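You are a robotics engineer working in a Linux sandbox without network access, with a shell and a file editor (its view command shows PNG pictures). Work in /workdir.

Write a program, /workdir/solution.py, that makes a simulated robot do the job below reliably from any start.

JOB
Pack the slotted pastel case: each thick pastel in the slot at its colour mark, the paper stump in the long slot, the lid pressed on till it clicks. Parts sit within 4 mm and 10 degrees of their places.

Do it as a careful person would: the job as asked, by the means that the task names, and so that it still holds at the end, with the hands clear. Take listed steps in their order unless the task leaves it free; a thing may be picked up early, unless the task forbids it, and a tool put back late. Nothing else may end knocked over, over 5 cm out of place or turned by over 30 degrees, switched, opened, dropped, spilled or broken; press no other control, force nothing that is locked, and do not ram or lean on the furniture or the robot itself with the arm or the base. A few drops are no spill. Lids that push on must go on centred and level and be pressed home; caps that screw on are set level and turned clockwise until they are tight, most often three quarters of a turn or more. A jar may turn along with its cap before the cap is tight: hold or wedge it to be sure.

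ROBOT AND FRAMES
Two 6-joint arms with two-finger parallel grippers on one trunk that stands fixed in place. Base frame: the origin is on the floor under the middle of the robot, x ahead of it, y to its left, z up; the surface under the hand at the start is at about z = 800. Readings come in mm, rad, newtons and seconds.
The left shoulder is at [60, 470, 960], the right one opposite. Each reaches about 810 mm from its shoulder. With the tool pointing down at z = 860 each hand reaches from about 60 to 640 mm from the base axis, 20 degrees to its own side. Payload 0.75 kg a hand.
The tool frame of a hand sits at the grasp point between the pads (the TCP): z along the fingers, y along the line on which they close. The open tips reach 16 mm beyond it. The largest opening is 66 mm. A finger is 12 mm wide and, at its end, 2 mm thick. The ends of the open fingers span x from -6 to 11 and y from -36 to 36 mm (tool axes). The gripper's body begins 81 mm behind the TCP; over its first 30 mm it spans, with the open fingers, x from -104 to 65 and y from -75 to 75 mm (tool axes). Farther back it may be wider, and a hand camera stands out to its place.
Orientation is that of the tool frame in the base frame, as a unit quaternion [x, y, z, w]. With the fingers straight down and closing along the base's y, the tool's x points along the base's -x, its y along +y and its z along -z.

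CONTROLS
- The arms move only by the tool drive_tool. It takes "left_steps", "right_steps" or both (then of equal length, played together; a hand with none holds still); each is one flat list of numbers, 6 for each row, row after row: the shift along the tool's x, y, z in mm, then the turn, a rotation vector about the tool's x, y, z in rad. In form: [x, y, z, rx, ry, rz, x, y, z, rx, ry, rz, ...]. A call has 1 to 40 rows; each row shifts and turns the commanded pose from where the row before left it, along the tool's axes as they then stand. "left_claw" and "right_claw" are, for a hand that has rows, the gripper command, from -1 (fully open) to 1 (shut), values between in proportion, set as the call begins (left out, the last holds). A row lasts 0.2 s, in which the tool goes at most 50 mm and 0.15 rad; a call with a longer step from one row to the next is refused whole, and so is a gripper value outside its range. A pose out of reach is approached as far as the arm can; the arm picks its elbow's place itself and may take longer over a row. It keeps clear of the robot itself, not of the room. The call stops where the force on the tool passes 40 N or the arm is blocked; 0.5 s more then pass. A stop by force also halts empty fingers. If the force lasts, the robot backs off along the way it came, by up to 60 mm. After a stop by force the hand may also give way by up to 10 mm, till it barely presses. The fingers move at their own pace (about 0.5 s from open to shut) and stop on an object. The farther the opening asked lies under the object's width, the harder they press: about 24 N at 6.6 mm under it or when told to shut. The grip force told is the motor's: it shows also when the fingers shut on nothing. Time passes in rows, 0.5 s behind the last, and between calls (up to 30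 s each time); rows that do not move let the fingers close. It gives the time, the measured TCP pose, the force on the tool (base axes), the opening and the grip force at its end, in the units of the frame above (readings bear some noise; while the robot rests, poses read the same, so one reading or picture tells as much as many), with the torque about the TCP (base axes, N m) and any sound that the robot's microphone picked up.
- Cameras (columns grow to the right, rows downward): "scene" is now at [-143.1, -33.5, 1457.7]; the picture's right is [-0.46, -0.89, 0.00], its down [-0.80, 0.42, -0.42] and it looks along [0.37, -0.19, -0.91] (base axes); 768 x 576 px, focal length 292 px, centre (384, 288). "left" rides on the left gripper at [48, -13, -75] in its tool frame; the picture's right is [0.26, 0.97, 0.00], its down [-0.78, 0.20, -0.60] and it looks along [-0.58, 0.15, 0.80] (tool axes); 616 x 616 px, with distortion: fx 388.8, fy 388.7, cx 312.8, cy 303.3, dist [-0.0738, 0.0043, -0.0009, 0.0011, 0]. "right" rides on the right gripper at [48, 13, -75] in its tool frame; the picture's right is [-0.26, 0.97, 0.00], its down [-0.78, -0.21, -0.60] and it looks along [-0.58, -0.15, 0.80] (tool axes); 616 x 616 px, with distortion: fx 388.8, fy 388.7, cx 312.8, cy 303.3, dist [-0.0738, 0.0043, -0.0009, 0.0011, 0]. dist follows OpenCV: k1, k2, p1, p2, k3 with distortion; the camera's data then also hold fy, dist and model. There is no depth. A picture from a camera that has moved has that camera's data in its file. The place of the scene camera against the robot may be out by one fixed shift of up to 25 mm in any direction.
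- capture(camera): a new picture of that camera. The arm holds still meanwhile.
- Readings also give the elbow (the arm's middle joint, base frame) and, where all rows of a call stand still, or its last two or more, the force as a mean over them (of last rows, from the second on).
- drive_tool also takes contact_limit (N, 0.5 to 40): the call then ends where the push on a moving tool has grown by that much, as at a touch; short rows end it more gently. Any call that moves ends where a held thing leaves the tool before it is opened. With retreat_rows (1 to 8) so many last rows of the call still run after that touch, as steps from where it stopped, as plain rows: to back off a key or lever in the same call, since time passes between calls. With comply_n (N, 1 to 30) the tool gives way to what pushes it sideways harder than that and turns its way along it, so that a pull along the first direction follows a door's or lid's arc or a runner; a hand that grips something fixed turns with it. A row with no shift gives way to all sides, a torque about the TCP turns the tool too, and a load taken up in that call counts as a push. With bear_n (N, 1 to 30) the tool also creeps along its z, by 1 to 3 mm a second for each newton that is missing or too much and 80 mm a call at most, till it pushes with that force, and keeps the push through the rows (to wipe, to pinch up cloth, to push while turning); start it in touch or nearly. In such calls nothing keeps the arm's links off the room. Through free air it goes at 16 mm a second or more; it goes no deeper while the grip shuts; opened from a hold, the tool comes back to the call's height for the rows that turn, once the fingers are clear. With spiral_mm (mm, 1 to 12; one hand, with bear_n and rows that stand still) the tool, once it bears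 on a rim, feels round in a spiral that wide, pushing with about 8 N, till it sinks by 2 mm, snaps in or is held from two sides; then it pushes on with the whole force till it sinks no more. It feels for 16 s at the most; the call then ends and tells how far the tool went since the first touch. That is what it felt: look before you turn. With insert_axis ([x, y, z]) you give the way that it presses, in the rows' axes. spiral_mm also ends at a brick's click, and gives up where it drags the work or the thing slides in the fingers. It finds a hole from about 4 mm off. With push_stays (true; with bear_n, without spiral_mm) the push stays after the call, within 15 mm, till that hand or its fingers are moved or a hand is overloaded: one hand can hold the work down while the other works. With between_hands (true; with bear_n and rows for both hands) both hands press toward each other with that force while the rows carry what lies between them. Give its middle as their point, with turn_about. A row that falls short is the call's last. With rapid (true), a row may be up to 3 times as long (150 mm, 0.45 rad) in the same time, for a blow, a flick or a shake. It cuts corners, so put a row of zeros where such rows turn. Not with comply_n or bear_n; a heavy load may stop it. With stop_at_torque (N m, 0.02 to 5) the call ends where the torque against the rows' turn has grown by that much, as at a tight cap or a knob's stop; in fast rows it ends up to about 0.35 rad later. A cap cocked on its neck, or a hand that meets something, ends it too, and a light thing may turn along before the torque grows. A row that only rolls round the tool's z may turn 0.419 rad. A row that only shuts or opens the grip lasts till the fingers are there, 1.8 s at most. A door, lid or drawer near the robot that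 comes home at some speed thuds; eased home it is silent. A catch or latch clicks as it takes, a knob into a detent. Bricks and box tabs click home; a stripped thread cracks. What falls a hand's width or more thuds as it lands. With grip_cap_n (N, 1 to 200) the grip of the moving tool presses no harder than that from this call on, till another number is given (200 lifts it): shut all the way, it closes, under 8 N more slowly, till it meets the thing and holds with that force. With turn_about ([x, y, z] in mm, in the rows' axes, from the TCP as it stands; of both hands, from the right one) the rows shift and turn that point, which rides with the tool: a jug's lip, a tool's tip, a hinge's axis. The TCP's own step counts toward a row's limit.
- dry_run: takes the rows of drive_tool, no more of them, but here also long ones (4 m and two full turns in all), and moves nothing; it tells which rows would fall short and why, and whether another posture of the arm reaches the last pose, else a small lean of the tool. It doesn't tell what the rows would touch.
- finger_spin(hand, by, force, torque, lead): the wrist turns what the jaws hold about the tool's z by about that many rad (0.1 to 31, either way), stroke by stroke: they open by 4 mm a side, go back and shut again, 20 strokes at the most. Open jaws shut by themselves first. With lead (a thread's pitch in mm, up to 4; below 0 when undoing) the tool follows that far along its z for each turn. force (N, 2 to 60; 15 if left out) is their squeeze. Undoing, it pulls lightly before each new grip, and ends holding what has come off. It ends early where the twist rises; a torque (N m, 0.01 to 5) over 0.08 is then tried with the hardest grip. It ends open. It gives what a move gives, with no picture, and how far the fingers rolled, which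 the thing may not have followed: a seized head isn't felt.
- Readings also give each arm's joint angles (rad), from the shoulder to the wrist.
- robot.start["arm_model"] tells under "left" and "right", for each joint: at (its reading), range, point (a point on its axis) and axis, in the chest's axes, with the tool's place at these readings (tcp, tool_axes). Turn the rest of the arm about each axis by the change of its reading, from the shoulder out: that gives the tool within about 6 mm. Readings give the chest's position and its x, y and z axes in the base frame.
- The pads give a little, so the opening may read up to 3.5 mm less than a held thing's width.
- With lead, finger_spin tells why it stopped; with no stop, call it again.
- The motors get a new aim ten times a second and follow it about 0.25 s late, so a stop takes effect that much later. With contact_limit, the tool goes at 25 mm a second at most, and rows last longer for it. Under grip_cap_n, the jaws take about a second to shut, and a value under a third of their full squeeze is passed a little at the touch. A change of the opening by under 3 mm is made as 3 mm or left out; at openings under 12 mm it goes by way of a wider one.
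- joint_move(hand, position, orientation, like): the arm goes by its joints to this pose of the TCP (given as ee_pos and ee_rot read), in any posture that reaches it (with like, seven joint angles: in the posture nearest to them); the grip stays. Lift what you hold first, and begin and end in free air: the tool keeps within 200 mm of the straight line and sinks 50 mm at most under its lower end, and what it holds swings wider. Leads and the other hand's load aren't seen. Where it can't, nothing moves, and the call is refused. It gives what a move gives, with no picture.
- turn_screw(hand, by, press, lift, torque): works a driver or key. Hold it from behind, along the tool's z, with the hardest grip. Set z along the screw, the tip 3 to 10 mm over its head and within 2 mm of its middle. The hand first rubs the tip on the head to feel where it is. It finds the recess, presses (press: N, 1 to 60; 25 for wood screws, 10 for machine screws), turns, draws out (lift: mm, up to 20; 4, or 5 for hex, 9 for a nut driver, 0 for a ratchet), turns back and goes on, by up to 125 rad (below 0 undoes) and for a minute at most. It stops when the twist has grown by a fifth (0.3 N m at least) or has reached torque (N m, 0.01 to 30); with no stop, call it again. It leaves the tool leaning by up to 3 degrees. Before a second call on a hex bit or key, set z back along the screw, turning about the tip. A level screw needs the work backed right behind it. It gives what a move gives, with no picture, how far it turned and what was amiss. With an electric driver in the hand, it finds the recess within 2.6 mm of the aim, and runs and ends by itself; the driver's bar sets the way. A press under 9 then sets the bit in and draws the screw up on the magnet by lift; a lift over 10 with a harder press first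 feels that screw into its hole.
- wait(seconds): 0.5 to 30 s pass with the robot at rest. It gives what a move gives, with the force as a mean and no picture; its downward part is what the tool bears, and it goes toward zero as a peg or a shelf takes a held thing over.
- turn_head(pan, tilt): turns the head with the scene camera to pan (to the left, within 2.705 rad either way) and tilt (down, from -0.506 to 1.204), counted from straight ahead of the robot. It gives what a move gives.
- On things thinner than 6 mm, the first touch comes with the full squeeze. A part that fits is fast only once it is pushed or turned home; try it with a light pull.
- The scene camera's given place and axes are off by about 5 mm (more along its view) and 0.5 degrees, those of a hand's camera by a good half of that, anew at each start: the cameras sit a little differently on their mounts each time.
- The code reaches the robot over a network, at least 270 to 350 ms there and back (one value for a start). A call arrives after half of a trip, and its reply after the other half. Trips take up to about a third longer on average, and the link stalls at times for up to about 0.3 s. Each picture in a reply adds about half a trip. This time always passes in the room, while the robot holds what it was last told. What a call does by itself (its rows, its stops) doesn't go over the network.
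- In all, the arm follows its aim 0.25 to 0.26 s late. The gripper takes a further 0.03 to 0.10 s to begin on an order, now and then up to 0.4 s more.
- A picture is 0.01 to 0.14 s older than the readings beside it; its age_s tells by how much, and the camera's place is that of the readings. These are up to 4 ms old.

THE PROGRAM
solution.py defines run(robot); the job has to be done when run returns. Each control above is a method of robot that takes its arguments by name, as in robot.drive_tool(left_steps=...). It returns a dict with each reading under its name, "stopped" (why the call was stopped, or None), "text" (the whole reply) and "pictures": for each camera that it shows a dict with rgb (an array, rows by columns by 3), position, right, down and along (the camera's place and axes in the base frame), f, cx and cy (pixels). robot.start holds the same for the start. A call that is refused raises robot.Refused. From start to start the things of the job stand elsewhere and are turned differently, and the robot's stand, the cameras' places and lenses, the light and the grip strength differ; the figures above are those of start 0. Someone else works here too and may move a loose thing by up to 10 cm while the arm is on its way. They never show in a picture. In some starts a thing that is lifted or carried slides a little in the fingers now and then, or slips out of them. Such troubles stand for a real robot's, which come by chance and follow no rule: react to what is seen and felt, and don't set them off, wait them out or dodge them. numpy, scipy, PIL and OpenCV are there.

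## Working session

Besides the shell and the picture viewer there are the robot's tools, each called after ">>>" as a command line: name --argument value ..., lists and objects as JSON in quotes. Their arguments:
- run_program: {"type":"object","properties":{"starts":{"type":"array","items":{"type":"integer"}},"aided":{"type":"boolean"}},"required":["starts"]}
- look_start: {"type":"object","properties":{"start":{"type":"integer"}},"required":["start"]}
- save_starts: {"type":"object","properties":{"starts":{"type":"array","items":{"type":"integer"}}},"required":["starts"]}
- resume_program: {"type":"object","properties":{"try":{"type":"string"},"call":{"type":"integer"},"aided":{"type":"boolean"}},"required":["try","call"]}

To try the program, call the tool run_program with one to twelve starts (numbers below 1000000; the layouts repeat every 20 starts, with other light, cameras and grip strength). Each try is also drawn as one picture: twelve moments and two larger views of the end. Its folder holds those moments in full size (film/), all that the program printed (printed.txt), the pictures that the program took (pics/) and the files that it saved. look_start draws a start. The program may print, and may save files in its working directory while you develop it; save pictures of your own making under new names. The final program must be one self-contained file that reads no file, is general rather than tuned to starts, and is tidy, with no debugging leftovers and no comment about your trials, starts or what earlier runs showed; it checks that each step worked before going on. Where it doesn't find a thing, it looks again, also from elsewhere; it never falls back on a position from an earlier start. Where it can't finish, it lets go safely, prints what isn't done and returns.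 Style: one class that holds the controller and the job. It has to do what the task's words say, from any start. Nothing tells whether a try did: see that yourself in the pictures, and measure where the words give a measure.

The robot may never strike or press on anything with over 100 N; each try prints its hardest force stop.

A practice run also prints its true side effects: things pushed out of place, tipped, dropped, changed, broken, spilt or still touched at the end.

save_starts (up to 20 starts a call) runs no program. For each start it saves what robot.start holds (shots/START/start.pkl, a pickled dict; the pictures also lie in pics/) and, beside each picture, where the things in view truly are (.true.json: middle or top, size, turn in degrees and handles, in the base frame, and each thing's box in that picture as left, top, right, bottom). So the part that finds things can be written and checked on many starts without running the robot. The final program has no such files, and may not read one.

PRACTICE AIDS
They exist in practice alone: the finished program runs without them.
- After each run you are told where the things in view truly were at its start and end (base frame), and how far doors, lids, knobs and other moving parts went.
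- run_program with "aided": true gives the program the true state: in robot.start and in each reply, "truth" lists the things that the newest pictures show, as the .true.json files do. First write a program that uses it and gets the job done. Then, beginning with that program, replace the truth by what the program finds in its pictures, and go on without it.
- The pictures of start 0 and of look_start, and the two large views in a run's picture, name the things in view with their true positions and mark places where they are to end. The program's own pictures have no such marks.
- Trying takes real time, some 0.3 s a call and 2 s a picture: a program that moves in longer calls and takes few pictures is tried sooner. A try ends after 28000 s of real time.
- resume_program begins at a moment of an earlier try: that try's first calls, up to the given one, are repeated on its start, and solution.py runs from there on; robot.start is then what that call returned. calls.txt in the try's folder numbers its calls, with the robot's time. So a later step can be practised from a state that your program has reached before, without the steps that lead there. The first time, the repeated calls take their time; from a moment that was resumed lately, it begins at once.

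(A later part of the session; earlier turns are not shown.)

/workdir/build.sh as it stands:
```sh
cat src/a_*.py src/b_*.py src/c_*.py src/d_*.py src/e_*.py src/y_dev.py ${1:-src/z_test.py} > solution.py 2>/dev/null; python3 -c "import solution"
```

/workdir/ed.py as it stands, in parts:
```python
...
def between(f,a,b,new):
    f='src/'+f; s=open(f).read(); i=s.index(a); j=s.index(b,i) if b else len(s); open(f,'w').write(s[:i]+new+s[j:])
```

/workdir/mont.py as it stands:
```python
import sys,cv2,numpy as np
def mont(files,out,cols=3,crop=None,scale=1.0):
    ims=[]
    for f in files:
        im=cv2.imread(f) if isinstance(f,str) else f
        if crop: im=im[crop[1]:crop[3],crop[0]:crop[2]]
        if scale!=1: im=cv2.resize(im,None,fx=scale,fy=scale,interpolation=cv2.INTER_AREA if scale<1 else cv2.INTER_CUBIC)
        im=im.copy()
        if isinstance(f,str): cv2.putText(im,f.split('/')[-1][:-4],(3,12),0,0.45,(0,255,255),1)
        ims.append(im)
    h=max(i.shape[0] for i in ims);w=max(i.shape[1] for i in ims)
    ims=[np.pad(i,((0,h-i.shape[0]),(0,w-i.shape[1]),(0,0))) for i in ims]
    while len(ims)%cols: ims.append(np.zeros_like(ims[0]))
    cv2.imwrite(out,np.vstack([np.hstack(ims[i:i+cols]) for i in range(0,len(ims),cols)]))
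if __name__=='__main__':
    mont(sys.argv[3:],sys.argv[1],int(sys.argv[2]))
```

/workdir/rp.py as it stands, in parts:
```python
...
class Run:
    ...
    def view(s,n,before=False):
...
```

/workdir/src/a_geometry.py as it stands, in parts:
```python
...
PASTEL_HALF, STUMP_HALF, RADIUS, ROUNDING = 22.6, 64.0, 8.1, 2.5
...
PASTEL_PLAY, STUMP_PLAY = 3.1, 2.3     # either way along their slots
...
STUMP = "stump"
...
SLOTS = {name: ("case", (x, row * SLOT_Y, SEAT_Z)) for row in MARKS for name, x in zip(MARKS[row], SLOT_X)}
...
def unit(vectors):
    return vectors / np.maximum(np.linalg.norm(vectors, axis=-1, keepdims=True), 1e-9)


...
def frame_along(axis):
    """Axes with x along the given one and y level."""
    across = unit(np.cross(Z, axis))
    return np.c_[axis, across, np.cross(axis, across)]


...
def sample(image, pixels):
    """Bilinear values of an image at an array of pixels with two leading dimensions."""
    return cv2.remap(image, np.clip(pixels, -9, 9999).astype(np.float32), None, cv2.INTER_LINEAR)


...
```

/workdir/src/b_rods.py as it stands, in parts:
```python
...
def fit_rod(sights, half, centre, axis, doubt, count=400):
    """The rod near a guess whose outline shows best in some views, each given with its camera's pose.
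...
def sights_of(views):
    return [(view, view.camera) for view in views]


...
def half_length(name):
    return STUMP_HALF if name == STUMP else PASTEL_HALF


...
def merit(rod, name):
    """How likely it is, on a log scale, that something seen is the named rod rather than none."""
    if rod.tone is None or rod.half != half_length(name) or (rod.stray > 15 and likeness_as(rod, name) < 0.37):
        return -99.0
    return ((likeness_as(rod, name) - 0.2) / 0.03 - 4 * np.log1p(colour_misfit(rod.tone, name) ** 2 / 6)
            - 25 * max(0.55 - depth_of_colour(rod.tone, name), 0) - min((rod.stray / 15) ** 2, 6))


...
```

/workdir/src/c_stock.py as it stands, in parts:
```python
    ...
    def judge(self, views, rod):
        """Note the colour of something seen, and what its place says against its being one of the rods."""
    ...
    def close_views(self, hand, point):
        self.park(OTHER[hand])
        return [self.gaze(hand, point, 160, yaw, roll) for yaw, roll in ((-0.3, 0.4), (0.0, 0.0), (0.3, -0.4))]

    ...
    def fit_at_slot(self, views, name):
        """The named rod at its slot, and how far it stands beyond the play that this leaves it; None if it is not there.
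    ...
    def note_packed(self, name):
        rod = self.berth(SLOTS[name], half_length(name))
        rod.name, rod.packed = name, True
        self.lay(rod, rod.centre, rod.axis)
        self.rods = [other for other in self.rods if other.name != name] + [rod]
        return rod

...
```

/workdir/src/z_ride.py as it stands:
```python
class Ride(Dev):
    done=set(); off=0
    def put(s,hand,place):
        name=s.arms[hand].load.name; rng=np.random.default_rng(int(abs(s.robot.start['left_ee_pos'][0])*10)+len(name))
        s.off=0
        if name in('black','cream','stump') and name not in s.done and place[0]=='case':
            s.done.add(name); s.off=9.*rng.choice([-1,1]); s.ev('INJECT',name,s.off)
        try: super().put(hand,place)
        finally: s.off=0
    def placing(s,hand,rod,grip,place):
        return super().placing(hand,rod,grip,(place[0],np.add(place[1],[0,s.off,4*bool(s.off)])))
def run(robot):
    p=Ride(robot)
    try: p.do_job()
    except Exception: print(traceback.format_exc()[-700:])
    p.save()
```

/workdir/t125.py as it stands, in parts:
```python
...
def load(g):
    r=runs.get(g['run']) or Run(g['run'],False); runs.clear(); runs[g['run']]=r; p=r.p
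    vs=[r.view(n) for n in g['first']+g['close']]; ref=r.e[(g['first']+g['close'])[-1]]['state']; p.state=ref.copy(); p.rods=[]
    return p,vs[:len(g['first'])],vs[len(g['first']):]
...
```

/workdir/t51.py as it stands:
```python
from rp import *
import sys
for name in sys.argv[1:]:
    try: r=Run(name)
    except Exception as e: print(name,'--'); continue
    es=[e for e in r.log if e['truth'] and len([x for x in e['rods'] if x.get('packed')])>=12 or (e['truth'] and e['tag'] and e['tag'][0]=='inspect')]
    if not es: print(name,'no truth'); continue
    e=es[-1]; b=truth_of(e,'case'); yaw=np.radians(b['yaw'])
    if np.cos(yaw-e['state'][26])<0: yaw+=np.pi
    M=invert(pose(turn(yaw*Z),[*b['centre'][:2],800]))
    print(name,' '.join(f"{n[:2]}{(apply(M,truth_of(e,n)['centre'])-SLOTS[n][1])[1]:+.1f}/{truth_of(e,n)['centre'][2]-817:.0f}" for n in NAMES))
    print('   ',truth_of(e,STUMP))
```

```bash
cd /workdir && cat > t127.py <<'EOF'
from rp import *
R=pickle.load(open('slots2.pkl','rb'))
def over(c,name):
    play=STUMP_PLAY if name==STUMP else PASTEL_PLAY
    return max(abs(c['off'][0])-play,abs(c['off'][1])-PASTEL_PLAY)
def best(cs,k=5): return max(cs[:k],key=lambda c:c['like']+.005*(c is cs[0]))
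print(PASTEL_PLAY,STUMP_PLAY,PASTEL_HALF,STUMP_HALF)
for ride in (True,False):
    print('ride',ride)
    for g in R:
        if (g['true'][2]>1.5)!=ride or not g['b']: continue
        c=best(g['j'])
        if (ride and over(c,g['name'])<2.5) or (not ride and (abs(c['tilt'])>6 or c['off'][2]>2.5 or over(c,g['name'])>1)):
            print(g['run'][5:8],g['run'][-3:],g['kind'],g['name'][:5],g['true'].round(),'fit',c['off'].round(1),'t%.0f'%c['tilt'],'%.2f'%c['like'])
EOF
timeout 200 python t127.py; grep -n "PLAY\|SEAT_Z\|FOAM_Z\|LIP_Z\|LID_" src/a_geometry.py
```

```text
3.1 2.3 22.6 64.0
ride True
020 253 rows stump [-4.  2.  2.] fit [-3.7  1.1  0.5] t-1 0.67
020 257 seat black [9. 0. 6.] fit [-3.2 -0.3  1.4] t-15 0.33
ride False
014 149 seat blue [-3. -3.  1.] fit [-3.2 -2.7  4. ] t-9 0.50
014 149 seat yello [0. 0. 0.] fit [-0.3  0.2  3.1] t-8 0.44
014 149 seat pink [3. 1. 0.] fit [2.4 1.4 2.6] t12 0.48
014 149 seat grey [-4. -2.  0.] fit [-4.2 -1.6  4.4] t-12 0.60
014 156 seat grey [1. 2. 0.] fit [-4.1  1.8  0. ] t-22 0.55
014 156 seat teal [-0. -1.  0.] fit [-6.5 -0.3  4.8] t-19 0.49
014 167 seat black [2. 1. 1.] fit [ 2.6  0.3 -0.4] t12 0.41
014 170 seat brown [ 2. -1.  1.] fit [ 4.6 -1.6  5.5] t10 0.44
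014 172 seat brown [-1.  0.  1.] fit [0.  1.  2.4] t-15 0.48
015 149 seat teal [-1.  3.  0.] fit [-1.1  2.   2.7] t-9 0.55
015 149 seat cream [-2. -3.  0.] fit [-1.3 -3.1  4. ] t-7 0.58
015 149 seat yello [-3.  1.  0.] fit [-1.8  0.9  3.1] t-9 0.46
015 163 seat white [0. 1. 0.] fit [-0.2  1.8  3.1] t-9 0.64
015 163 seat yello [ 2. -2.  0.] fit [-2.7 -0.8  6.9] t-6 0.46
016 181 rows orang [-3.  0.  0.] fit [-4.5 -0.2  0.5] t3 0.50
016 183 seat white [ 1. -3.  1.] fit [-1.1 -1.7  5.8] t-11 0.70
016 183 seat teal [-1. -1.  0.] fit [-1.  -0.5  2.8] t17 0.46
016 183 rows cream [-2.  2.  0.] fit [-3.2  1.7  0.9] t6 0.67
016 183 seat brown [ 3. -0.  1.] fit [4.9 0.5 4.2] t9 0.42
016 183 rows brown [ 3. -0.  1.] fit [2.8 0.2 2.1] t14 0.45
016 189 seat pink [-0.  2.  0.] fit [0.3 2.2 1.6] t-9 0.52
016 192 seat black [ 1. -0.  0.] fit [2.6 0.9 4.5] t9 0.41
017 196 seat black [-4. -1.  0.] fit [-3.5 -0.6  3.9] t-8 0.43
017 196 seat yello [-1.  1.  0.] fit [-2.2  1.6  5.2] t-19 0.51
017 196 seat orang [-3. -1.  0.] fit [-2.7 -0.3  5.2] t-18 0.51
017 196 seat red [-1. -0.  1.] fit [-0.8  0.2  2.9] t15 0.47
017 205 rows brown [-3.  1.  1.] fit [-3.2  1.4  2.7] t-8 0.47
017 207 seat pink [ 1. -2.  0.] fit [1.4 0.1 4.7] t-18 0.55
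017 207 seat brown [ 3. -1.  1.] fit [4.7 0.1 5.1] t9 0.42
017 207 rows brown [ 3. -1.  1.] fit [ 2.5 -0.3  1.5] t8 0.46
017 208 seat black [-3. -0.  0.] fit [-2.9  0.8  3.9] t-4 0.43
017 211 seat yello [-1. -0.  0.] fit [-0.  -0.1  4.7] t-17 0.46
019 223 seat yello [-2. -2.  0.] fit [-3.3 -1.4  4.7] t-11 0.50
019 236 seat blue [-4.  2.  0.] fit [-2.6  2.   2.4] t-9 0.54
019 236 seat purpl [-2. -1.  0.] fit [-3.  -0.3  3.3] t-10 0.54
019 236 seat orang [-3.  0.  0.] fit [-2.8  0.4  5.7] t-19 0.52
020 253 seat black [-0. -1.  0.] fit [-2.7  0.2  3.2] t-5 0.45
020 257 seat orang [-2.  0.  0.] fit [-2.3  0.8  2.4] t-9 0.50
020 264 seat orang [-3.  1.  0.] fit [-3.7  1.   2.2] t-10 0.50
020 264 rows orang [-3.  1.  0.] fit [-3.1  1.1  1.2] t-9 0.50
020 264 rows black [-3.  1.  0.] fit [-4.4  2.3  5.5] t-6 0.38
020 268 seat black [ 3. -1.  0.] fit [ 2.9 -0.2  1.8] t13 0.37
37:FOOT_Z, SHOULDER_Z, LIP_Z, FOAM_Z, LABEL_Z = 3.5, 15.6, 21.0, 16.0, 16.6
40:SLOT_X, SLOT_Y, LONG_SLOT_X, SEAT_Z = 36.0 * np.arange(-3, 3), 40.0, 108.0, 17.0
43:LID_Z, LID_SEAT_Z, HANDLE_HALF, HANDLE_Z = 20.0, 17.0, (34.6, 7.45), 43.0
46:PASTEL_PLAY, STUMP_PLAY = 3.1, 2.3     # either way along their slots
60:SLOTS = {name: ("case", (x, row * SLOT_Y, SEAT_Z)) for row in MARKS for name, x in zip(MARKS[row], SLOT_X)}
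61:SLOTS[STUMP] = ("case", (LONG_SLOT_X, 0.0, SEAT_Z))
73:FOAM_SAMPLES = np.array([(rib + x, row * y, FOAM_Z) for rib, x, row, y
87:LID_HAND, LID_GRIP_Z, LID_LIFT = "right", 32.0, 22.0
94:PLAY = [0.35] * 3 + [0.002] * 3        # what the offsets leave unexplained in one picture
184:    return tool_for(grip, apply(lid, LID_GRIP_Z * Z), lid[:3, 0], np.arcsin(lid[2, 1]))
296:                                                      box_outline(eye, LIP_HALF, LIP_Z, LIP_Z, WOOD))]
317:    return edge_model(box_outline(eye, CASE_HALF, 0, LID_Z - 1, WOOD)
318:                      + box_outline(eye, HANDLE_HALF, LID_Z, HANDLE_Z, BRIGHT, 3, inward=True))
323:    segments = box_outline(eye, CASE_HALF, 0, LID_Z - 1, WOOD)
324:    for foot in (LID_Z, HANDLE_Z - 1.5):
408:        return lid @ pose(np.eye(3), LID_GRIP_Z * Z) @ twist(value) @ pose(np.eye(3), -LID_GRIP_Z * Z)
495:    fits, rests = [], ((0, 0), (LIP_Z, 0), (12, -0.1), (12, 0.1), (18, -0.14), (18, 0.14))
498:        lid = facing_left(pose(turn(yaw * Z), [x, y, near[2] - LID_Z]))
```

```bash
cd /workdir && cat > t128.py <<'EOF'
from rp import *
R=pickle.load(open('slots2.pkl','rb'))
def over(c,name):
    play=STUMP_PLAY if name==STUMP else PASTEL_PLAY
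    return max(abs(c['off'][0])-play,abs(c['off'][1])-PASTEL_PLAY)
L=[g for g in R if g['b']]; ride=np.array([g['true'][2]>1.5 for g in L])
for key in 'abj':
  for k in (3,5):
    for lim in (8,12,15,99):
      out=[]
      for m in (0.005,0.02,0.04):
        def best(cs,name):
            ok=[c for c in cs[:k] if c is cs[0] or over(c,name)>=1.5 or abs(c['tilt'])<lim]
            return max(ok,key=lambda c:c['like']+m*(c is cs[0]))
        say=np.array([over(best(g[key],g['name']),g['name'])>=1.5 for g in L])
        out.append('m%.3f miss %d false %d'%(m,(ride&~say).sum(),(say&~ride).sum()))
      print(key,k,lim,' | '.join(out))
EOF
timeout 200 python t128.py
```

```text
a 3 8 m0.005 miss 2 false 33 | m0.020 miss 2 false 24 | m0.040 miss 5 false 18
a 3 12 m0.005 miss 2 false 33 | m0.020 miss 2 false 24 | m0.040 miss 5 false 18
a 3 15 m0.005 miss 2 false 33 | m0.020 miss 2 false 24 | m0.040 miss 5 false 18
a 3 99 m0.005 miss 2 false 33 | m0.020 miss 2 false 24 | m0.040 miss 5 false 18
a 5 8 m0.005 miss 1 false 50 | m0.020 miss 2 false 36 | m0.040 miss 3 false 26
a 5 12 m0.005 miss 1 false 43 | m0.020 miss 2 false 32 | m0.040 miss 3 false 24
a 5 15 m0.005 miss 1 false 42 | m0.020 miss 2 false 32 | m0.040 miss 3 false 24
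a 5 99 m0.005 miss 1 false 39 | m0.020 miss 2 false 30 | m0.040 miss 3 false 24
b 3 8 m0.005 miss 3 false 3 | m0.020 miss 6 false 0 | m0.040 miss 11 false 0
b 3 12 m0.005 miss 3 false 3 | m0.020 miss 6 false 0 | m0.040 miss 11 false 0
b 3 15 m0.005 miss 4 false 3 | m0.020 miss 6 false 0 | m0.040 miss 11 false 0
b 3 99 m0.005 miss 7 false 3 | m0.020 miss 7 false 0 | m0.040 miss 11 false 0
b 5 8 m0.005 miss 3 false 3 | m0.020 miss 5 false 0 | m0.040 miss 10 false 0
b 5 12 m0.005 miss 3 false 3 | m0.020 miss 5 false 0 | m0.040 miss 10 false 0
b 5 15 m0.005 miss 4 false 3 | m0.020 miss 5 false 0 | m0.040 miss 10 false 0
b 5 99 m0.005 miss 6 false 3 | m0.020 miss 6 false 0 | m0.040 miss 10 false 0
j 3 8 m0.005 miss 1 false 3 | m0.020 miss 2 false 1 | m0.040 miss 4 false 0
j 3 12 m0.005 miss 1 false 3 | m0.020 miss 2 false 1 | m0.040 miss 4 false 0
j 3 15 m0.005 miss 1 false 3 | m0.020 miss 2 false 1 | m0.040 miss 4 false 0
j 3 99 m0.005 miss 3 false 3 | m0.020 miss 3 false 1 | m0.040 miss 4 false 0
j 5 8 m0.005 miss 1 false 5 | m0.020 miss 2 false 1 | m0.040 miss 2 false 0
j 5 12 m0.005 miss 1 false 5 | m0.020 miss 2 false 1 | m0.040 miss 2 false 0
j 5 15 m0.005 miss 1 false 5 | m0.020 miss 2 false 1 | m0.040 miss 2 false 0
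j 5 99 m0.005 miss 2 false 4 | m0.020 miss 2 false 1 | m0.040 miss 2 false 0
```

```bash
cd /workdir && cat ed.py && cat > e3.py <<'EOF'
from ed import *
between('c_stock.py','    def fit_at_slot(','    def note_packed(','''    def fit_at_slot(self, views, name):
        """The named rod, if it is at its slot, with how far it stands beyond the play that the slot leaves it.

        One that has not dropped in rides with an end on the wall or the label; no other can lie steeply.
        """
        berth, fits = self.berth(SLOTS[name], half_length(name)), []
        frame, play = frame_along(berth.axis), STUMP_PLAY if name == STUMP else PASTEL_PLAY
        for start in (0, -6, 6, -11, 11):
            rise, doubt = np.clip(start, -7, 7) * (0.4 if name == STUMP else 0.8), 1.5 if start else 0.5
            centre, axis = berth.centre + start * berth.axis + abs(rise) * Z, unit(berth.axis + rise / berth.half * Z)
            fit = fit_rod(sights_of(views), berth.half, centre, axis,
                          (2, 1.5, doubt, 1 / berth.half, doubt / berth.half), 300)
            (along, across, _), slant = (fit.centre - berth.centre) @ frame, fit.half * fit.axis @ frame[:, 1]
            fit.overhang = max(abs(along) - play, abs(across) - PASTEL_PLAY, abs(slant) - PASTEL_PLAY)
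            fit.name, fit.packed, fit.examined = name, fit.overhang < 1.5, True
            if not (start and fit.packed and abs(fit.axis[2]) > 0.2):
                fits.append(fit)
        rod = max(fits, key=lambda fit: fit.likeness + 0.02 * (fit is fits[0]))
        self.judge(views, rod)
        return rod if merit(rod, name) > -2 else None

    def check_slot(self, hand, views, name, expected):
        """The named rod, if it lies in or on its slot; in doubt, or against expectation, with some closer looks."""
        rod = self.fit_at_slot(views, name)
        if expected if rod is None else not expected or rod.overhang > 0.3:
            rod = self.fit_at_slot(views + self.close_views(hand, self.berth(SLOTS[name]).centre), name)
        return rod

''')
EOF
python e3.py && sed -n 95,130p src/c_stock.py && cat rp.py | head -80
```

```text
def sub(f,a,b):
    f='src/'+f; s=open(f).read(); assert s.count(a)==1,(f,a,s.count(a)); open(f,'w').write(s.replace(a,b))
def between(f,a,b,new):
    f='src/'+f; s=open(f).read(); i=s.index(a); j=s.index(b,i) if b else len(s); open(f,'w').write(s[:i]+new+s[j:])
    def close_views(self, hand, point):
        self.park(OTHER[hand])
        return [self.gaze(hand, point, 160, yaw, roll) for yaw, roll in ((-0.3, 0.4), (0.0, 0.0), (0.3, -0.4))]

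    def examine(self, rod):
        """Take a closer look at something that may be a rod."""
        views = self.close_views("left" if rod.centre[1] > -40 else "right", rod.centre)
        vars(rod).update(vars(self.fit_lying(views, rod.half, rod.centre, rod.axis)), examined=True)
        self.judge(views, rod)

    def fit_at_slot(self, views, name):
        """The named rod, if it is at its slot, with how far it stands beyond the play that the slot leaves it.

        One that has not dropped in rides with an end on the wall or the label; no other can lie steeply.
        """
        berth, fits = self.berth(SLOTS[name], half_length(name)), []
        frame, play = frame_along(berth.axis), STUMP_PLAY if name == STUMP else PASTEL_PLAY
        for start in (0, -6, 6, -11, 11):
            rise, doubt = np.clip(start, -7, 7) * (0.4 if name == STUMP else 0.8), 1.5 if start else 0.5
            centre, axis = berth.centre + start * berth.axis + abs(rise) * Z, unit(berth.axis + rise / berth.half * Z)
            fit = fit_rod(sights_of(views), berth.half, centre, axis,
                          (2, 1.5, doubt, 1 / berth.half, doubt / berth.half), 300)
            (along, across, _), slant = (fit.centre - berth.centre) @ frame, fit.half * fit.axis @ frame[:, 1]
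            fit.overhang = max(abs(along) - play, abs(across) - PASTEL_PLAY, abs(slant) - PASTEL_PLAY)
            fit.name, fit.packed, fit.examined = name, fit.overhang < 1.5, True
            if not (start and fit.packed and abs(fit.axis[2]) > 0.2):
                fits.append(fit)
        rod = max(fits, key=lambda fit: fit.likeness + 0.02 * (fit is fits[0]))
        self.judge(views, rod)
        return rod if merit(rod, name) > -2 else None

    def check_slot(self, hand, views, name, expected):
        """The named rod, if it lies in or on its slot; in doubt, or against expectation, with some closer looks."""
        rod = self.fit_at_slot(views, name)
        if expected if rod is None else not expected or rod.overhang > 0.3:
            rod = self.fit_at_slot(views + self.close_views(hand, self.berth(SLOTS[name]).centre), name)
import pickle,json,glob,os,sys,cv2,numpy as np
import solution as S
from solution import *
from mont import mont
def loadpic(f):
    d=json.load(open(f[:-4]+'.json')); d=d.get('camera',d) if isinstance(d.get('camera'),dict) else d
    d['rgb']=cv2.imread(f)[...,::-1].copy(); return d
class Run:
    def __init__(s,name,new=True):
        s.dir=name if os.path.isdir(name) else sorted(glob.glob(f'runs/{name}*'))[-1]
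        s.log,st=pickle.load(open(s.dir+('/log2.pkl' if new and os.path.exists(s.dir+'/log2.pkl') else '/log.pkl'),'rb'))[:2]
        st['pictures']={c:loadpic(f) for c in('left','right','scene') for f in glob.glob(f'{s.dir}/pics/000_{c}.png')}
        s.files=[f for f in sorted(glob.glob(s.dir+'/pics/*.png'),key=lambda f:int(os.path.basename(f).split('_')[0])) if not os.path.basename(f).startswith('000')]
        s.p=PastelPacker(SimpleNamespace(start=st)); s.e={e['n']:e for e in s.log}
    def file(s,n): return s.files[n-1]
    def view(s,n,before=False):
        e=s.e[n]; p=s.p
        src=e
        if before:
            i=s.log.index(e) if False else [k for k,x in enumerate(s.log) if x is e][0]
            src=s.log[i-1] if i else None
        if src: p.state,p.spread=src['state'].copy(),src['spread'].copy()
        v=make_view(loadpic(s.file(n)),None,e['hand']); v.joints=e['joints']; v.opening=e['opening']; v.fits={}; v.n=n
        p.hide_hand(v); p.place_camera(v); v.free=v.clear.copy(); v.near_free=cv2.dilate(v.clear,np.ones((25,25)))
        if not before: v.camera,v.tool=e['camera'],e['tool']
        return v
def canvas(v,k=1):
    im=v.picture['rgb'][...,::-1].copy()
    return cv2.resize(im,None,fx=k,fy=k,interpolation=cv2.INTER_CUBIC) if k!=1 else im
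def dots(im,px,col=(0,255,0),k=1):
    for q in px: cv2.circle(im,tuple(np.round((np.clip(q,-999,9999)+.5)*k-.5).astype(int).tolist()),1,col,-1)
def draw_model(im,v,frame,edges,col=(0,255,0),k=1):
    cam=invert(frame)@v.camera
    dots(im,project(v.picture,apply(invert(cam),edges(cam[:3,3]).points)),col,k)
def truth_of(e,name):
    key={'case':'slotted','lid':'lid','stump':'thick paper','board':'board'}.get(name,'thick '+name)
    l=[t for k,t in e['truth'].items() if key in k]; return l[0] if l else None
def link(e,ref):
    b=truth_of(e,ref); x,y,yw=e['state'][STATE[ref]]; yaw=np.radians(b['yaw'])
    if np.cos(yaw-yw)<0: yaw+=np.pi
    return pose(turn(yw*Z),[x,y,e['state'][33]])@invert(pose(turn(yaw*Z),[*b['centre'][:2],800]))
def true_rod2(e,name,ref):
    M=link(e,ref); t=truth_of(e,name); a=np.radians(t['yaw'])
    return apply(M,t['centre']),M[:3,:3]@[np.cos(a),np.sin(a),0]
NAMES=MARKS[1]+MARKS[-1]+(STUMP,)
def half_of(n): return STUMP_HALF if n==STUMP else PASTEL_HALF
def draw_rod(im,v,cam,c,a,half,col=(0,255,0),k=1):
    P,_=rod_outline(cam[:3,3],c[None],a[None],half); dots(im,project(v.picture,apply(invert(cam),P.reshape(-1,3))),col,k)
np.set_printoptions(precision=1,suppress=True,linewidth=200)
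class Replay(PastelPacker):
    """Runs the filter again over the pictures of a try."""
    def __init__(s,name,last=999):
        s.r=r=Run(name,False); s.k=0; s.last=last; s.out=[]
        def capture(camera):
            s.k+=1; return {'pictures':{camera:loadpic(r.file(s.k))}}
        super().__init__(SimpleNamespace(start=r.p.robot.start,capture=capture))
    def travel(s,*a,**k): pass
    def park(s,*a): pass
    def joints(s,hand,read=None): return s.r.e[s.k]['joints']
    def opening(s,hand): e=s.r.e[s.k]; return e['opening'] if hand==e['hand'] else 16
    def tool(s,hand): return s.r.e[s.k]['tools'][hand]
    def look(s,hand,*names):
        assert s.r.e[s.k+1]['hand']==hand
        s.rods=[SimpleNamespace(**dict(x,support=None)) for x in s.r.e[s.k+1]['rods']]
        before=s.state.copy(); v=super().look(hand,*names); e=v.e=s.r.e[s.k]; v.n=s.k
        v.state=s.state.copy(); v.before=before
        v.jump={}
        for n in v.fits:
            def tip(st,tool): x,y,yaw=st[STATE[n]]; return turn(yaw*Z)@apply(invert(pose(turn(yaw*Z),[x,y,st[33]])),apply(tool,TIP))
            v.jump[n]=tip(s.state,v.tool)-tip(before,s.forward(hand,v.joints+before[STATE[hand]][:6]))
        s.out.append(v if e['tag'] in(('survey',),('inspect',)) else SimpleNamespace(**{k:x for k,x in vars(v).items() if k not in('rgb','channels','tones','clear','free','near_free','picture')})); return v
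    def play(s,stop=None):
        done=set()
        for e in s.r.log:
            if e['n']>s.last: break
            s.k=e['n']-1; h=e['hand']
            if e['tag'] or e['names']: s.look(h,*e['names'])
            elif h not in done:
                if s.fit_fingers(s.look(h)): done.add(h)
            else:
```

```bash
cd /workdir && ./build.sh src/z_ride.py && cat > t129.py <<'EOF'
from rp import *
from multiprocessing import Pool
import time
cv2.setNumThreads(1)
A=pickle.load(open('slots.pkl','rb')); rng=np.random.default_rng(1)
near=lambda g:np.linalg.norm(g['true'][:2])<25
G=[g for g in A if (near(g) and (g['close'] or g['true'][2]>1.5 or rng.random()<0.12)) or (not near(g) and (g['close'] or rng.random()<0.5))]
runs={}
def load(g):
    r=runs.get(g['run']) or Run(g['run'],False); runs.clear(); runs[g['run']]=r; p=r.p
    vs=[r.view(n) for n in g['first']+g['close']]; ref=r.e[(g['first']+g['close'])[-1]]['state']; p.state=ref.copy(); p.rods=[]
    return p,vs[:len(g['first'])],vs[len(g['first']):]
def job(g):
    p,a,b=load(g); t=time.process_time()
    f=lambda r: r and dict(over=r.overhang,like=r.likeness,merit=merit(r,g['name']))
    x=f(p.fit_at_slot(a,g['name'])); t=time.process_time()-t
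    return dict(g,a=x,j=f(p.fit_at_slot(a+b,g['name'])) if b else 'no',t=t,near=near(g))
if __name__=='__main__':
    print(len(G),flush=True)
    with Pool(2) as P: R=P.map(job,G,4)
    pickle.dump(R,open('slots3.pkl','wb')); print(len(R))
EOF
OMP_NUM_THREADS=1 timeout 570 python t129.py
```

```text
414
414
```

```bash
cd /workdir && cat > t130.py <<'EOF'
from rp import *
from collections import Counter
R=pickle.load(open('slots3.pkl','rb'))
C=Counter()
def cls(x): return 'none' if x is None else 'noclose' if x=='no' else 'in' if x['over']<=.3 else 'doubt' if x['over']<1.5 else 'out'
for g in R:
    t='far' if not g['near'] else 'ride' if g['true'][2]>1.5 else 'seated'
    C[t,g['kind'],'c' if g['close'] else '-',cls(g['a']),cls(g['j'])]+=1
    if (t=='ride' and (cls(g['a'])=='in' or cls(g['j']) in('in','doubt'))) or (t=='far' and (g['a'] or g['j'] not in(None,'no'))) or (t=='seated' and cls(g['j']) in('none','out')):
        print(t,g['run'][5:8],g['run'][-3:],g['kind'],g['first'][0],g['name'],g['true'].round(),g['a'],g['j'])
for k in sorted(C): print(k,C[k])
print(np.mean([g['t'] for g in R if g['kind']=='rows']),np.mean([g['t'] for g in R if g['kind']=='seat']))
EOF
python t130.py | sed 's/np.float64//g;s/np.float32//g' | cut -c1-260
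```

```text
far 014 149 seat 209 cream [ 19. 115.  -3.] {'over': (-1.3497798400004983), 'like': (0.44311223025712576), 'merit': (2.9105292764469324)} {'over': (-1.4014963406881151), 'like': (0.5656060647391059), 'merit': (4.678752704030736)}
far 014 149 seat 221 grey [-81.  38.   1.] {'over': (1.5768090795149594), 'like': (0.5940220430478732), 'merit': (5.62748160166845)} {'over': (0.23464584309711256), 'like': (0.6047965155201604), 'merit': (7.672781266327904)}
far 014 168 seat 40 white [ 26. 204.  -3.] {'over': (-1.6094066296173961), 'like': (0.5084665691842384), 'merit': (6.051464399501136)} no
far 014 168 seat 85 cream [83.  2.  0.] {'over': (1.0962433367162352), 'like': (0.5212410373206477), 'merit': (10.106105903699161)} {'over': (-2.330070469191474), 'like': (0.6005440526396019), 'merit': (5.7904039869835024)}
far 014 170 seat 51 grey [-99. 285.  -3.] {'over': (-1.6668509711344566), 'like': (0.4655020787996238), 'merit': (3.971201366139181)} {'over': (-0.4574942760725613), 'like': (0.5831959119847133), 'merit': (9.763328503660771)}
far 014 170 seat 99 cream [82.  2.  0.] None {'over': (-1.2950449893615656), 'like': (0.5079311466801942), 'merit': (-0.35657115216792157)}
seated 016 183 seat 176 brown [ 3. -0.  1.] {'over': (1.009840659003125), 'like': (0.4331295788375088), 'merit': (7.144240785639935)} {'over': (1.7578252648886363), 'like': (0.4239592151908873), 'merit': (6.606549278333486)}
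ride 020 250 seat 109 cream [ 9. -4.  5.] {'over': (0.24891122249899), 'like': (0.5239774743226702), 'merit': (6.759902153898785)} {'over': (5.32437616372302), 'like': (0.5900272022621722), 'merit': (12.818336614151558)}
ride 020 253 rows 234 stump [-4.  2.  2.] {'over': (2.0671340498205755), 'like': (0.656338161427396), 'merit': (13.335708953111414)} {'over': (1.3742804456213076), 'like': (0.6653690178042285), 'merit': (13.43780311891486)}
ride 020 257 seat 84 black [9. 0. 6.] {'over': (1.8472659146565742), 'like': (0.381298409453795), 'merit': (4.263094672011221)} {'over': (-0.6414268607228943), 'like': (0.2936780522457776), 'merit': (2.5112938008126555)}
('far', 'rows', '-', 'none', 'noclose') 76
('far', 'seat', '-', 'in', 'noclose') 1
('far', 'seat', 'c', 'doubt', 'in') 1
('far', 'seat', 'c', 'in', 'in') 2
('far', 'seat', 'c', 'none', 'in') 1
('far', 'seat', 'c', 'out', 'in') 1
('ride', 'rows', '-', 'out', 'noclose') 1
('ride', 'rows', 'c', 'out', 'doubt') 1
('ride', 'rows', 'c', 'out', 'out') 24
('ride', 'seat', '-', 'out', 'noclose') 2
('ride', 'seat', 'c', 'doubt', 'out') 1
('ride', 'seat', 'c', 'in', 'out') 1
('ride', 'seat', 'c', 'out', 'in') 1
('ride', 'seat', 'c', 'out', 'out') 14
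('seated', 'rows', '-', 'in', 'noclose') 127
('seated', 'rows', 'c', 'doubt', 'doubt') 2
('seated', 'rows', 'c', 'doubt', 'in') 3
('seated', 'rows', 'c', 'in', 'in') 16
('seated', 'rows', 'c', 'out', 'doubt') 1
('seated', 'seat', '-', 'doubt', 'noclose') 2
('seated', 'seat', '-', 'in', 'noclose') 42
('seated', 'seat', '-', 'out', 'noclose') 2
('seated', 'seat', 'c', 'doubt', 'doubt') 4
('seated', 'seat', 'c', 'doubt', 'in') 8
('seated', 'seat', 'c', 'doubt', 'out') 1
('seated', 'seat', 'c', 'in', 'doubt') 1
('seated', 'seat', 'c', 'in', 'in') 47
('seated', 'seat', 'c', 'out', 'doubt') 2
('seated', 'seat', 'c', 'out', 'in') 29
0.9112001523705182 0.14001158178527554
```

```bash
cd /workdir && cat src/z_ride.py && ./build.sh src/z_ride.py && python -c "import solution"
```

```text
class Ride(Dev):
    done=set(); off=0
    def put(s,hand,place):
        name=s.arms[hand].load.name; rng=np.random.default_rng(int(abs(s.robot.start['left_ee_pos'][0])*10)+len(name))
        s.off=0
        if name in('black','cream','stump') and name not in s.done and place[0]=='case':
            s.done.add(name); s.off=9.*rng.choice([-1,1]); s.ev('INJECT',name,s.off)
        try: super().put(hand,place)
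        finally: s.off=0
    def placing(s,hand,rod,grip,place):
        return super().placing(hand,rod,grip,(place[0],np.add(place[1],[0,s.off,4*bool(s.off)])))
def run(robot):
    p=Ride(robot)
    try: p.do_job()
    except Exception: print(traceback.format_exc()[-700:])
    p.save()
```

>>> run_program --starts '[270,273,275,277,281,286]' --aided true

```text
start 270: the program ran to its end; ended at 1798 s after 984 calls; force stops 0; side effects: none; picture: runs/021_start270/film.png
truly, at the start (base frame, mm): slotted pastel case middle [435.0, -138.0, 810.0], turned -97.0 degrees; thick cream pastel middle [342.0, 110.0, 814.0], turned -2.0 degrees; thick yellow pastel middle [421.0, 263.0, 814.0], turned -2.0 degrees; thick pink pastel middle [416.0, 107.0, 814.0], turned -2.0 degrees; thick orange pastel middle [348.0, 266.0, 814.0], turned -2.0 degrees; thick red pastel middle [346.0, 227.0, 814.0], turned -2.0 degrees; thick brown pastel middle [343.0, 149.0, 814.0], turned -2.0 degrees; thick white pastel middle [498.0, 111.0, 808.0], turned 85.0 degrees; thick grey pastel middle [420.0, 224.0, 814.0], turned -2.0 degrees; thick teal pastel middle [344.0, 188.0, 814.0], turned -2.0 degrees; thick blue pastel middle [340.0, 71.0, 814.0], turned -2.0 degrees; thick purple pastel middle [417.0, 146.0, 814.0], turned -2.0 degrees; thick black pastel middle [414.0, 68.0, 814.0], turned -2.0 degrees; thick paper stump middle [386.0, 306.0, 814.0], turned -2.0 degrees; pastel case lid middle [402.0, -463.0, 821.0], turned -87.0 degrees; ribbed sorting board middle [381.0, 187.0, 805.0], turned -92.0 degrees
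truly, at the end (base frame, mm): slotted pastel case middle [435.0, -137.0, 810.0], turned -97.0 degrees; thick cream pastel middle [409.0, -24.0, 817.0], turned -4.0 degrees; thick yellow pastel middle [403.0, -62.0, 817.0], turned -5.0 degrees; thick pink pastel middle [399.0, -97.0, 817.0], turned -6.0 degrees; thick orange pastel middle [394.0, -134.0, 817.0], turned -5.0 degrees; thick red pastel middle [393.0, -169.0, 817.0], turned -5.0 degrees; thick brown pastel middle [388.0, -203.0, 818.0], turned -6.0 degrees; pastel case lid middle [435.0, -137.0, 838.0], turned -97.0 degrees; ribbed sorting board middle [382.0, 182.0, 805.0], turned -92.0 degrees; cream pastel middle [588.0, -374.0, 807.0], turned -52.0 degrees; oak moulding sample middle [580.0, -95.0, 805.0], turned 108.0 degrees; blank pastel card middle [655.0, 295.0, 803.0], turned -88.0 degrees; sunset painting middle [681.0, -352.0, 808.0], turned -63.0 degrees; walnut moulding sample middle [626.0, -99.0, 805.0], turned 108.0 degrees; microfibre cloth middle [680.0, 523.0, 811.0], its own corners [[598.0, 601.0, 803.0], [596.0, 590.0, 809.0], [584.0, 584.0, 812.0], [605.0, 602.0, 820.0]], 27% lying open; blending stump middle [625.0, 71.0, 805.0], turned -6.0 degrees
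Setback: the black pastel does not seem to lie in its slot.
Setback: the paper stump does not seem to lie in its slot.
The case is packed and shut.
cpu 237 pics 242 clock 1798

start 273: the program ran to its end; ended at 1764 s after 957 calls; force stops 0; side effects: none; picture: runs/021_start273/film.png
truly, at the start (base frame, mm): slotted pastel case middle [438.0, -205.0, 810.0], turned -93.0 degrees; thick cream pastel middle [337.0, 31.0, 814.0], turned 0.0 degrees; thick yellow pastel middle [411.0, 187.0, 814.0], turned 0.0 degrees; thick pink pastel middle [494.0, 57.0, 808.0], turned 94.0 degrees; thick orange pastel middle [337.0, 187.0, 814.0], turned 0.0 degrees; thick red pastel middle [337.0, 148.0, 814.0], turned 0.0 degrees; thick brown pastel middle [337.0, 70.0, 814.0], turned 0.0 degrees; thick white pastel middle [411.0, 109.0, 814.0], turned 0.0 degrees; thick grey pastel middle [411.0, 148.0, 814.0], turned 0.0 degrees; thick teal pastel middle [337.0, 109.0, 814.0], turned 0.0 degrees; thick blue pastel middle [337.0, -8.0, 814.0], turned 0.0 degrees; thick purple pastel middle [411.0, 70.0, 814.0], turned 0.0 degrees; thick black pastel middle [495.0, -15.0, 808.0], turned 91.0 degrees; thick paper stump middle [374.0, 228.0, 814.0], turned 0.0 degrees; pastel case lid middle [420.0, -519.0, 821.0], turned -82.0 degrees; ribbed sorting board middle [374.0, 109.0, 805.0], turned -90.0 degrees
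truly, at the end (base frame, mm): slotted pastel case middle [439.0, -205.0, 810.0], turned -93.0 degrees; thick cream pastel middle [403.0, -95.0, 817.0], turned -2.0 degrees; thick yellow pastel middle [401.0, -132.0, 817.0], turned 0.0 degrees; thick pink pastel middle [398.0, -164.0, 817.0], turned 179.0 degrees; thick orange pastel middle [399.0, -204.0, 817.0], turned -3.0 degrees; thick red pastel middle [398.0, -241.0, 818.0], turned -2.0 degrees; thick brown pastel middle [395.0, -274.0, 818.0], turned -3.0 degrees; pastel case lid middle [439.0, -205.0, 838.0], turned -93.0 degrees; ribbed sorting board middle [375.0, 109.0, 805.0], turned -90.0 degrees; cream pastel middle [588.0, -424.0, 807.0], turned -52.0 degrees; oak moulding sample middle [580.0, -145.0, 805.0], turned 108.0 degrees; blank pastel card middle [655.0, 245.0, 803.0], turned -88.0 degrees; walnut moulding sample middle [626.0, -149.0, 805.0], turned 108.0 degrees; sunset painting middle [681.0, -402.0, 808.0], turned -63.0 degrees; microfibre cloth middle [680.0, 473.0, 811.0], its own corners [[598.0, 551.0, 803.0], [596.0, 541.0, 809.0], [584.0, 535.0, 812.0], [605.0, 552.0, 820.0]], 27% lying open; sanding block middle [672.0, -154.0, 810.0], turned -89.0 degrees
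Setback: the black pastel does not seem to lie in its slot.
Setback: the cream pastel does not seem to lie in its slot.
Setback: the paper stump does not seem to lie in its slot.
The case is packed and shut.
cpu 292 pics 264 clock 1764

start 275: the program ran to its end; ended at 1788 s after 981 calls; force stops 0; side effects: none; picture: runs/021_start275/film.png
truly, at the start (base frame, mm): slotted pastel case middle [368.0, -94.0, 810.0], turned 104.0 degrees; thick cream pastel middle [350.0, 155.0, 814.0], turned 6.0 degrees; thick yellow pastel middle [409.0, 317.0, 814.0], turned 6.0 degrees; thick pink pastel middle [424.0, 162.0, 814.0], turned 6.0 degrees; thick orange pastel middle [335.0, 310.0, 814.0], turned 6.0 degrees; thick red pastel middle [339.0, 271.0, 814.0], turned 6.0 degrees; thick brown pastel middle [346.0, 194.0, 814.0], turned 6.0 degrees; thick white pastel middle [416.0, 240.0, 814.0], turned 6.0 degrees; thick grey pastel middle [412.0, 278.0, 814.0], turned 6.0 degrees; thick teal pastel middle [271.0, 243.0, 808.0], turned -80.0 degrees; thick blue pastel middle [354.0, 116.0, 814.0], turned 6.0 degrees; thick purple pastel middle [420.0, 201.0, 814.0], turned 6.0 degrees; thick black pastel middle [427.0, 123.0, 814.0], turned 6.0 degrees; thick paper stump middle [368.0, 354.0, 814.0], turned 6.0 degrees; pastel case lid middle [334.0, -410.0, 821.0], turned 97.0 degrees; oak moulding sample middle [530.0, -45.0, 805.0], turned 108.0 degrees
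truly, at the end (base frame, mm): slotted pastel case middle [368.0, -94.0, 810.0], turned 104.0 degrees; pastel case lid middle [368.0, -94.0, 838.0], turned 104.0 degrees; ribbed sorting board middle [380.0, 234.0, 805.0], turned -84.0 degrees; cream pastel middle [538.0, -324.0, 807.0], turned -52.0 degrees; blank pastel card middle [605.0, 345.0, 803.0], turned -88.0 degrees; graphite stick middle [521.0, -91.0, 803.0], turned 122.0 degrees; sunset painting middle [631.0, -302.0, 808.0], turned -63.0 degrees; blending stump middle [575.0, 121.0, 805.0], turned -6.0 degrees; fixative pump middle [670.0, 175.0, 996.0], slid to -0.0 (shut 0.0, open 6.0); pencil middle [590.0, 95.0, 804.0], turned 3.0 degrees; oak moulding sample middle [530.0, -45.0, 805.0], turned 108.0 degrees; fixative bottle middle [670.0, 175.0, 890.0], turned -90.0 degrees; terracotta pastel middle [671.0, -482.0, 811.0], turned -92.0 degrees; walnut moulding sample middle [576.0, -49.0, 805.0], turned 108.0 degrees; brown pastel middle [663.0, -522.0, 813.0], turned -119.0 degrees; microfibre cloth middle [630.0, 573.0, 811.0], its own corners [[548.0, 651.0, 803.0], [546.0, 640.0, 809.0], [534.0, 634.0, 812.0], [555.0, 652.0, 820.0]], 27% lying open
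truly, parts that move: fixative pump slides from 0 (shut) to 6 (open) mm: -0 at the start, -0 to -0 on the way, -0 at the end
Setback: the black pastel does not seem to lie in its slot.
Setback: the cream pastel does not seem to lie in its slot.
Setback: the paper stump does not seem to lie in its slot.
The case is packed and shut.
cpu 275 pics 254 clock 1788

start 277: the program ran to its end; ended at 1577 s after 861 calls; force stops 0; side effects: none; picture: runs/021_start277/film.png
truly, at the start (base frame, mm): slotted pastel case middle [372.0, -154.0, 810.0], turned -98.0 degrees; thick cream pastel middle [303.0, 83.0, 814.0], turned -5.0 degrees; thick yellow pastel middle [391.0, 231.0, 814.0], turned -5.0 degrees; thick pink pastel middle [376.0, 76.0, 814.0], turned -5.0 degrees; thick orange pastel middle [317.0, 238.0, 814.0], turned -5.0 degrees; thick red pastel middle [313.0, 199.0, 814.0], turned -5.0 degrees; thick brown pastel middle [306.0, 122.0, 814.0], turned -5.0 degrees; thick white pastel middle [383.0, 154.0, 814.0], turned -5.0 degrees; thick grey pastel middle [387.0, 193.0, 814.0], turned -5.0 degrees; thick teal pastel middle [309.0, 161.0, 814.0], turned -5.0 degrees; thick blue pastel middle [299.0, 44.0, 814.0], turned -5.0 degrees; thick purple pastel middle [380.0, 115.0, 814.0], turned -5.0 degrees; thick black pastel middle [419.0, 28.0, 812.0], turned -30.0 degrees; thick paper stump middle [357.0, 276.0, 814.0], turned -5.0 degrees; pastel case lid middle [389.0, -460.0, 821.0], turned -93.0 degrees; ribbed sorting board middle [346.0, 157.0, 805.0], turned -95.0 degrees
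truly, at the end (base frame, mm): slotted pastel case middle [372.0, -154.0, 810.0], turned -98.0 degrees; thick cream pastel middle [347.0, -42.0, 817.0], turned -6.0 degrees; thick yellow pastel middle [341.0, -76.0, 817.0], turned -8.0 degrees; thick pink pastel middle [339.0, -113.0, 817.0], turned -7.0 degrees; thick orange pastel middle [334.0, -149.0, 817.0], turned -12.0 degrees; thick red pastel middle [328.0, -187.0, 818.0], turned -7.0 degrees; thick brown pastel middle [321.0, -220.0, 818.0], turned -4.0 degrees; pastel case lid middle [372.0, -154.0, 838.0], turned -98.0 degrees; ribbed sorting board middle [348.0, 153.0, 805.0], turned -96.0 degrees; cream pastel middle [538.0, -374.0, 807.0], turned -52.0 degrees; blank pastel card middle [605.0, 295.0, 803.0], turned -88.0 degrees; oak moulding sample middle [530.0, -95.0, 805.0], turned 108.0 degrees; sunset painting middle [631.0, -352.0, 808.0], turned -63.0 degrees; walnut moulding sample middle [576.0, -99.0, 805.0], turned 108.0 degrees; blending stump middle [575.0, 71.0, 805.0], turned -6.0 degrees; microfibre cloth middle [630.0, 523.0, 811.0], its own corners [[548.0, 601.0, 803.0], [546.0, 590.0, 809.0], [534.0, 584.0, 812.0], [555.0, 602.0, 820.0]], 27% lying open
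Setback: the cream pastel does not seem to lie in its slot.
Setback: the paper stump does not seem to lie in its slot.
The case is packed and shut.
cpu 222 pics 221 clock 1576

start 281: the program ran to its end; ended at 1876 s after 1044 calls; force stops 0; side effects: none; picture: runs/021_start281/film.png
truly, at the start (base frame, mm): slotted pastel case middle [431.0, -140.0, 810.0], turned -84.0 degrees; thick cream pastel middle [358.0, 107.0, 814.0], turned -9.0 degrees; thick yellow pastel middle [456.0, 249.0, 814.0], turned -9.0 degrees; thick pink pastel middle [431.0, 95.0, 814.0], turned -9.0 degrees; thick orange pastel middle [383.0, 261.0, 814.0], turned -9.0 degrees; thick red pastel middle [377.0, 223.0, 814.0], turned -9.0 degrees; thick brown pastel middle [330.0, 150.0, 814.0], turned 176.0 degrees; thick white pastel middle [443.0, 173.0, 814.0], turned -9.0 degrees; thick grey pastel middle [450.0, 211.0, 814.0], turned -9.0 degrees; thick teal pastel middle [370.0, 184.0, 814.0], turned -9.0 degrees; thick blue pastel middle [352.0, 69.0, 814.0], turned -9.0 degrees; thick purple pastel middle [437.0, 134.0, 814.0], turned -9.0 degrees; thick black pastel middle [425.0, 57.0, 814.0], turned -9.0 degrees; thick paper stump middle [426.0, 296.0, 814.0], turned -9.0 degrees; pastel case lid middle [416.0, -467.0, 821.0], turned 100.0 degrees; ribbed sorting board middle [407.0, 178.0, 805.0], turned -99.0 degrees
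truly, at the end (base frame, mm): slotted pastel case middle [431.0, -141.0, 810.0], turned -84.0 degrees; pastel case lid middle [431.0, -141.0, 838.0], turned 96.0 degrees; ribbed sorting board middle [406.0, 180.0, 805.0], turned -103.0 degrees; cream pastel middle [588.0, -374.0, 807.0], turned -52.0 degrees; graphite stick middle [571.0, -141.0, 803.0], turned 122.0 degrees; blank pastel card middle [655.0, 295.0, 803.0], turned -88.0 degrees; oak moulding sample middle [580.0, -95.0, 805.0], turned 108.0 degrees; sunset painting middle [681.0, -352.0, 808.0], turned -63.0 degrees; walnut moulding sample middle [626.0, -99.0, 805.0], turned 108.0 degrees; blending stump middle [625.0, 71.0, 805.0], turned -6.0 degrees; microfibre cloth middle [680.0, 523.0, 811.0], its own corners [[598.0, 601.0, 803.0], [596.0, 591.0, 809.0], [584.0, 585.0, 812.0], [605.0, 602.0, 820.0]], 27% lying open; sanding block middle [672.0, -104.0, 810.0], turned -89.0 degrees
Setback: the black pastel does not seem to lie in its slot.
Setback: the cream pastel does not seem to lie in its slot.
Setback: the paper stump does not seem to lie in its slot.
The case is packed and shut.
cpu 267 pics 259 clock 1876

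start 286: the program ran to its end; ended at 1642 s after 892 calls; force stops 0; side effects: none; picture: runs/021_start286/film.png
truly, at the start (base frame, mm): slotted pastel case middle [365.0, -163.0, 810.0], turned -89.0 degrees; thick cream pastel middle [322.0, 88.0, 814.0], turned 2.0 degrees; thick yellow pastel middle [390.0, 247.0, 814.0], turned 2.0 degrees; thick pink pastel middle [396.0, 91.0, 814.0], turned 2.0 degrees; thick orange pastel middle [316.0, 244.0, 814.0], turned 2.0 degrees; thick red pastel middle [317.0, 205.0, 814.0], turned 2.0 degrees; thick brown pastel middle [321.0, 127.0, 814.0], turned 2.0 degrees; thick white pastel middle [393.0, 169.0, 814.0], turned 2.0 degrees; thick grey pastel middle [391.0, 208.0, 814.0], turned 2.0 degrees; thick teal pastel middle [319.0, 166.0, 814.0], turned 2.0 degrees; thick blue pastel middle [309.0, -11.0, 808.0], turned 162.0 degrees; thick purple pastel middle [395.0, 130.0, 814.0], turned 2.0 degrees; thick black pastel middle [398.0, 52.0, 814.0], turned 2.0 degrees; thick paper stump middle [351.0, 286.0, 814.0], turned 2.0 degrees; pastel case lid middle [389.0, -463.0, 821.0], turned -96.0 degrees; ribbed sorting board middle [356.0, 167.0, 805.0], turned -88.0 degrees
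truly, at the end (base frame, mm): slotted pastel case middle [365.0, -163.0, 810.0], turned -88.0 degrees; pastel case lid middle [365.0, -163.0, 838.0], turned -88.0 degrees; ribbed sorting board middle [357.0, 165.0, 805.0], turned -88.0 degrees; cream pastel middle [538.0, -374.0, 807.0], turned -52.0 degrees; graphite stick middle [521.0, -141.0, 803.0], turned 122.0 degrees; blank pastel card middle [605.0, 295.0, 803.0], turned -88.0 degrees; oak moulding sample middle [530.0, -95.0, 805.0], turned 108.0 degrees; sunset painting middle [631.0, -352.0, 808.0], turned -63.0 degrees; walnut moulding sample middle [576.0, -99.0, 805.0], turned 108.0 degrees; microfibre cloth middle [630.0, 523.0, 811.0], its own corners [[548.0, 601.0, 803.0], [546.0, 591.0, 809.0], [534.0, 585.0, 812.0], [555.0, 602.0, 820.0]], 27% lying open; blending stump middle [575.0, 71.0, 805.0], turned -6.0 degrees; fixative pump middle [670.0, 125.0, 996.0], slid to -0.0 (shut 0.0, open 6.0); sanding block middle [622.0, -104.0, 810.0], turned -89.0 degrees; fixative bottle middle [670.0, 125.0, 890.0], turned -90.0 degrees; pencil middle [590.0, 45.0, 804.0], turned 3.0 degrees; terracotta pastel middle [672.0, -532.0, 811.0], turned -92.0 degrees
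truly, parts that move: fixative pump slides from 0 (shut) to 6 (open) mm: -0 at the start, -0 to -0 on the way, -0 at the end
Setback: the cream pastel does not seem to lie in its slot.
Setback: the paper stump does not seem to lie in its slot.
The case is packed and shut.
cpu 266 pics 238 clock 1642
```

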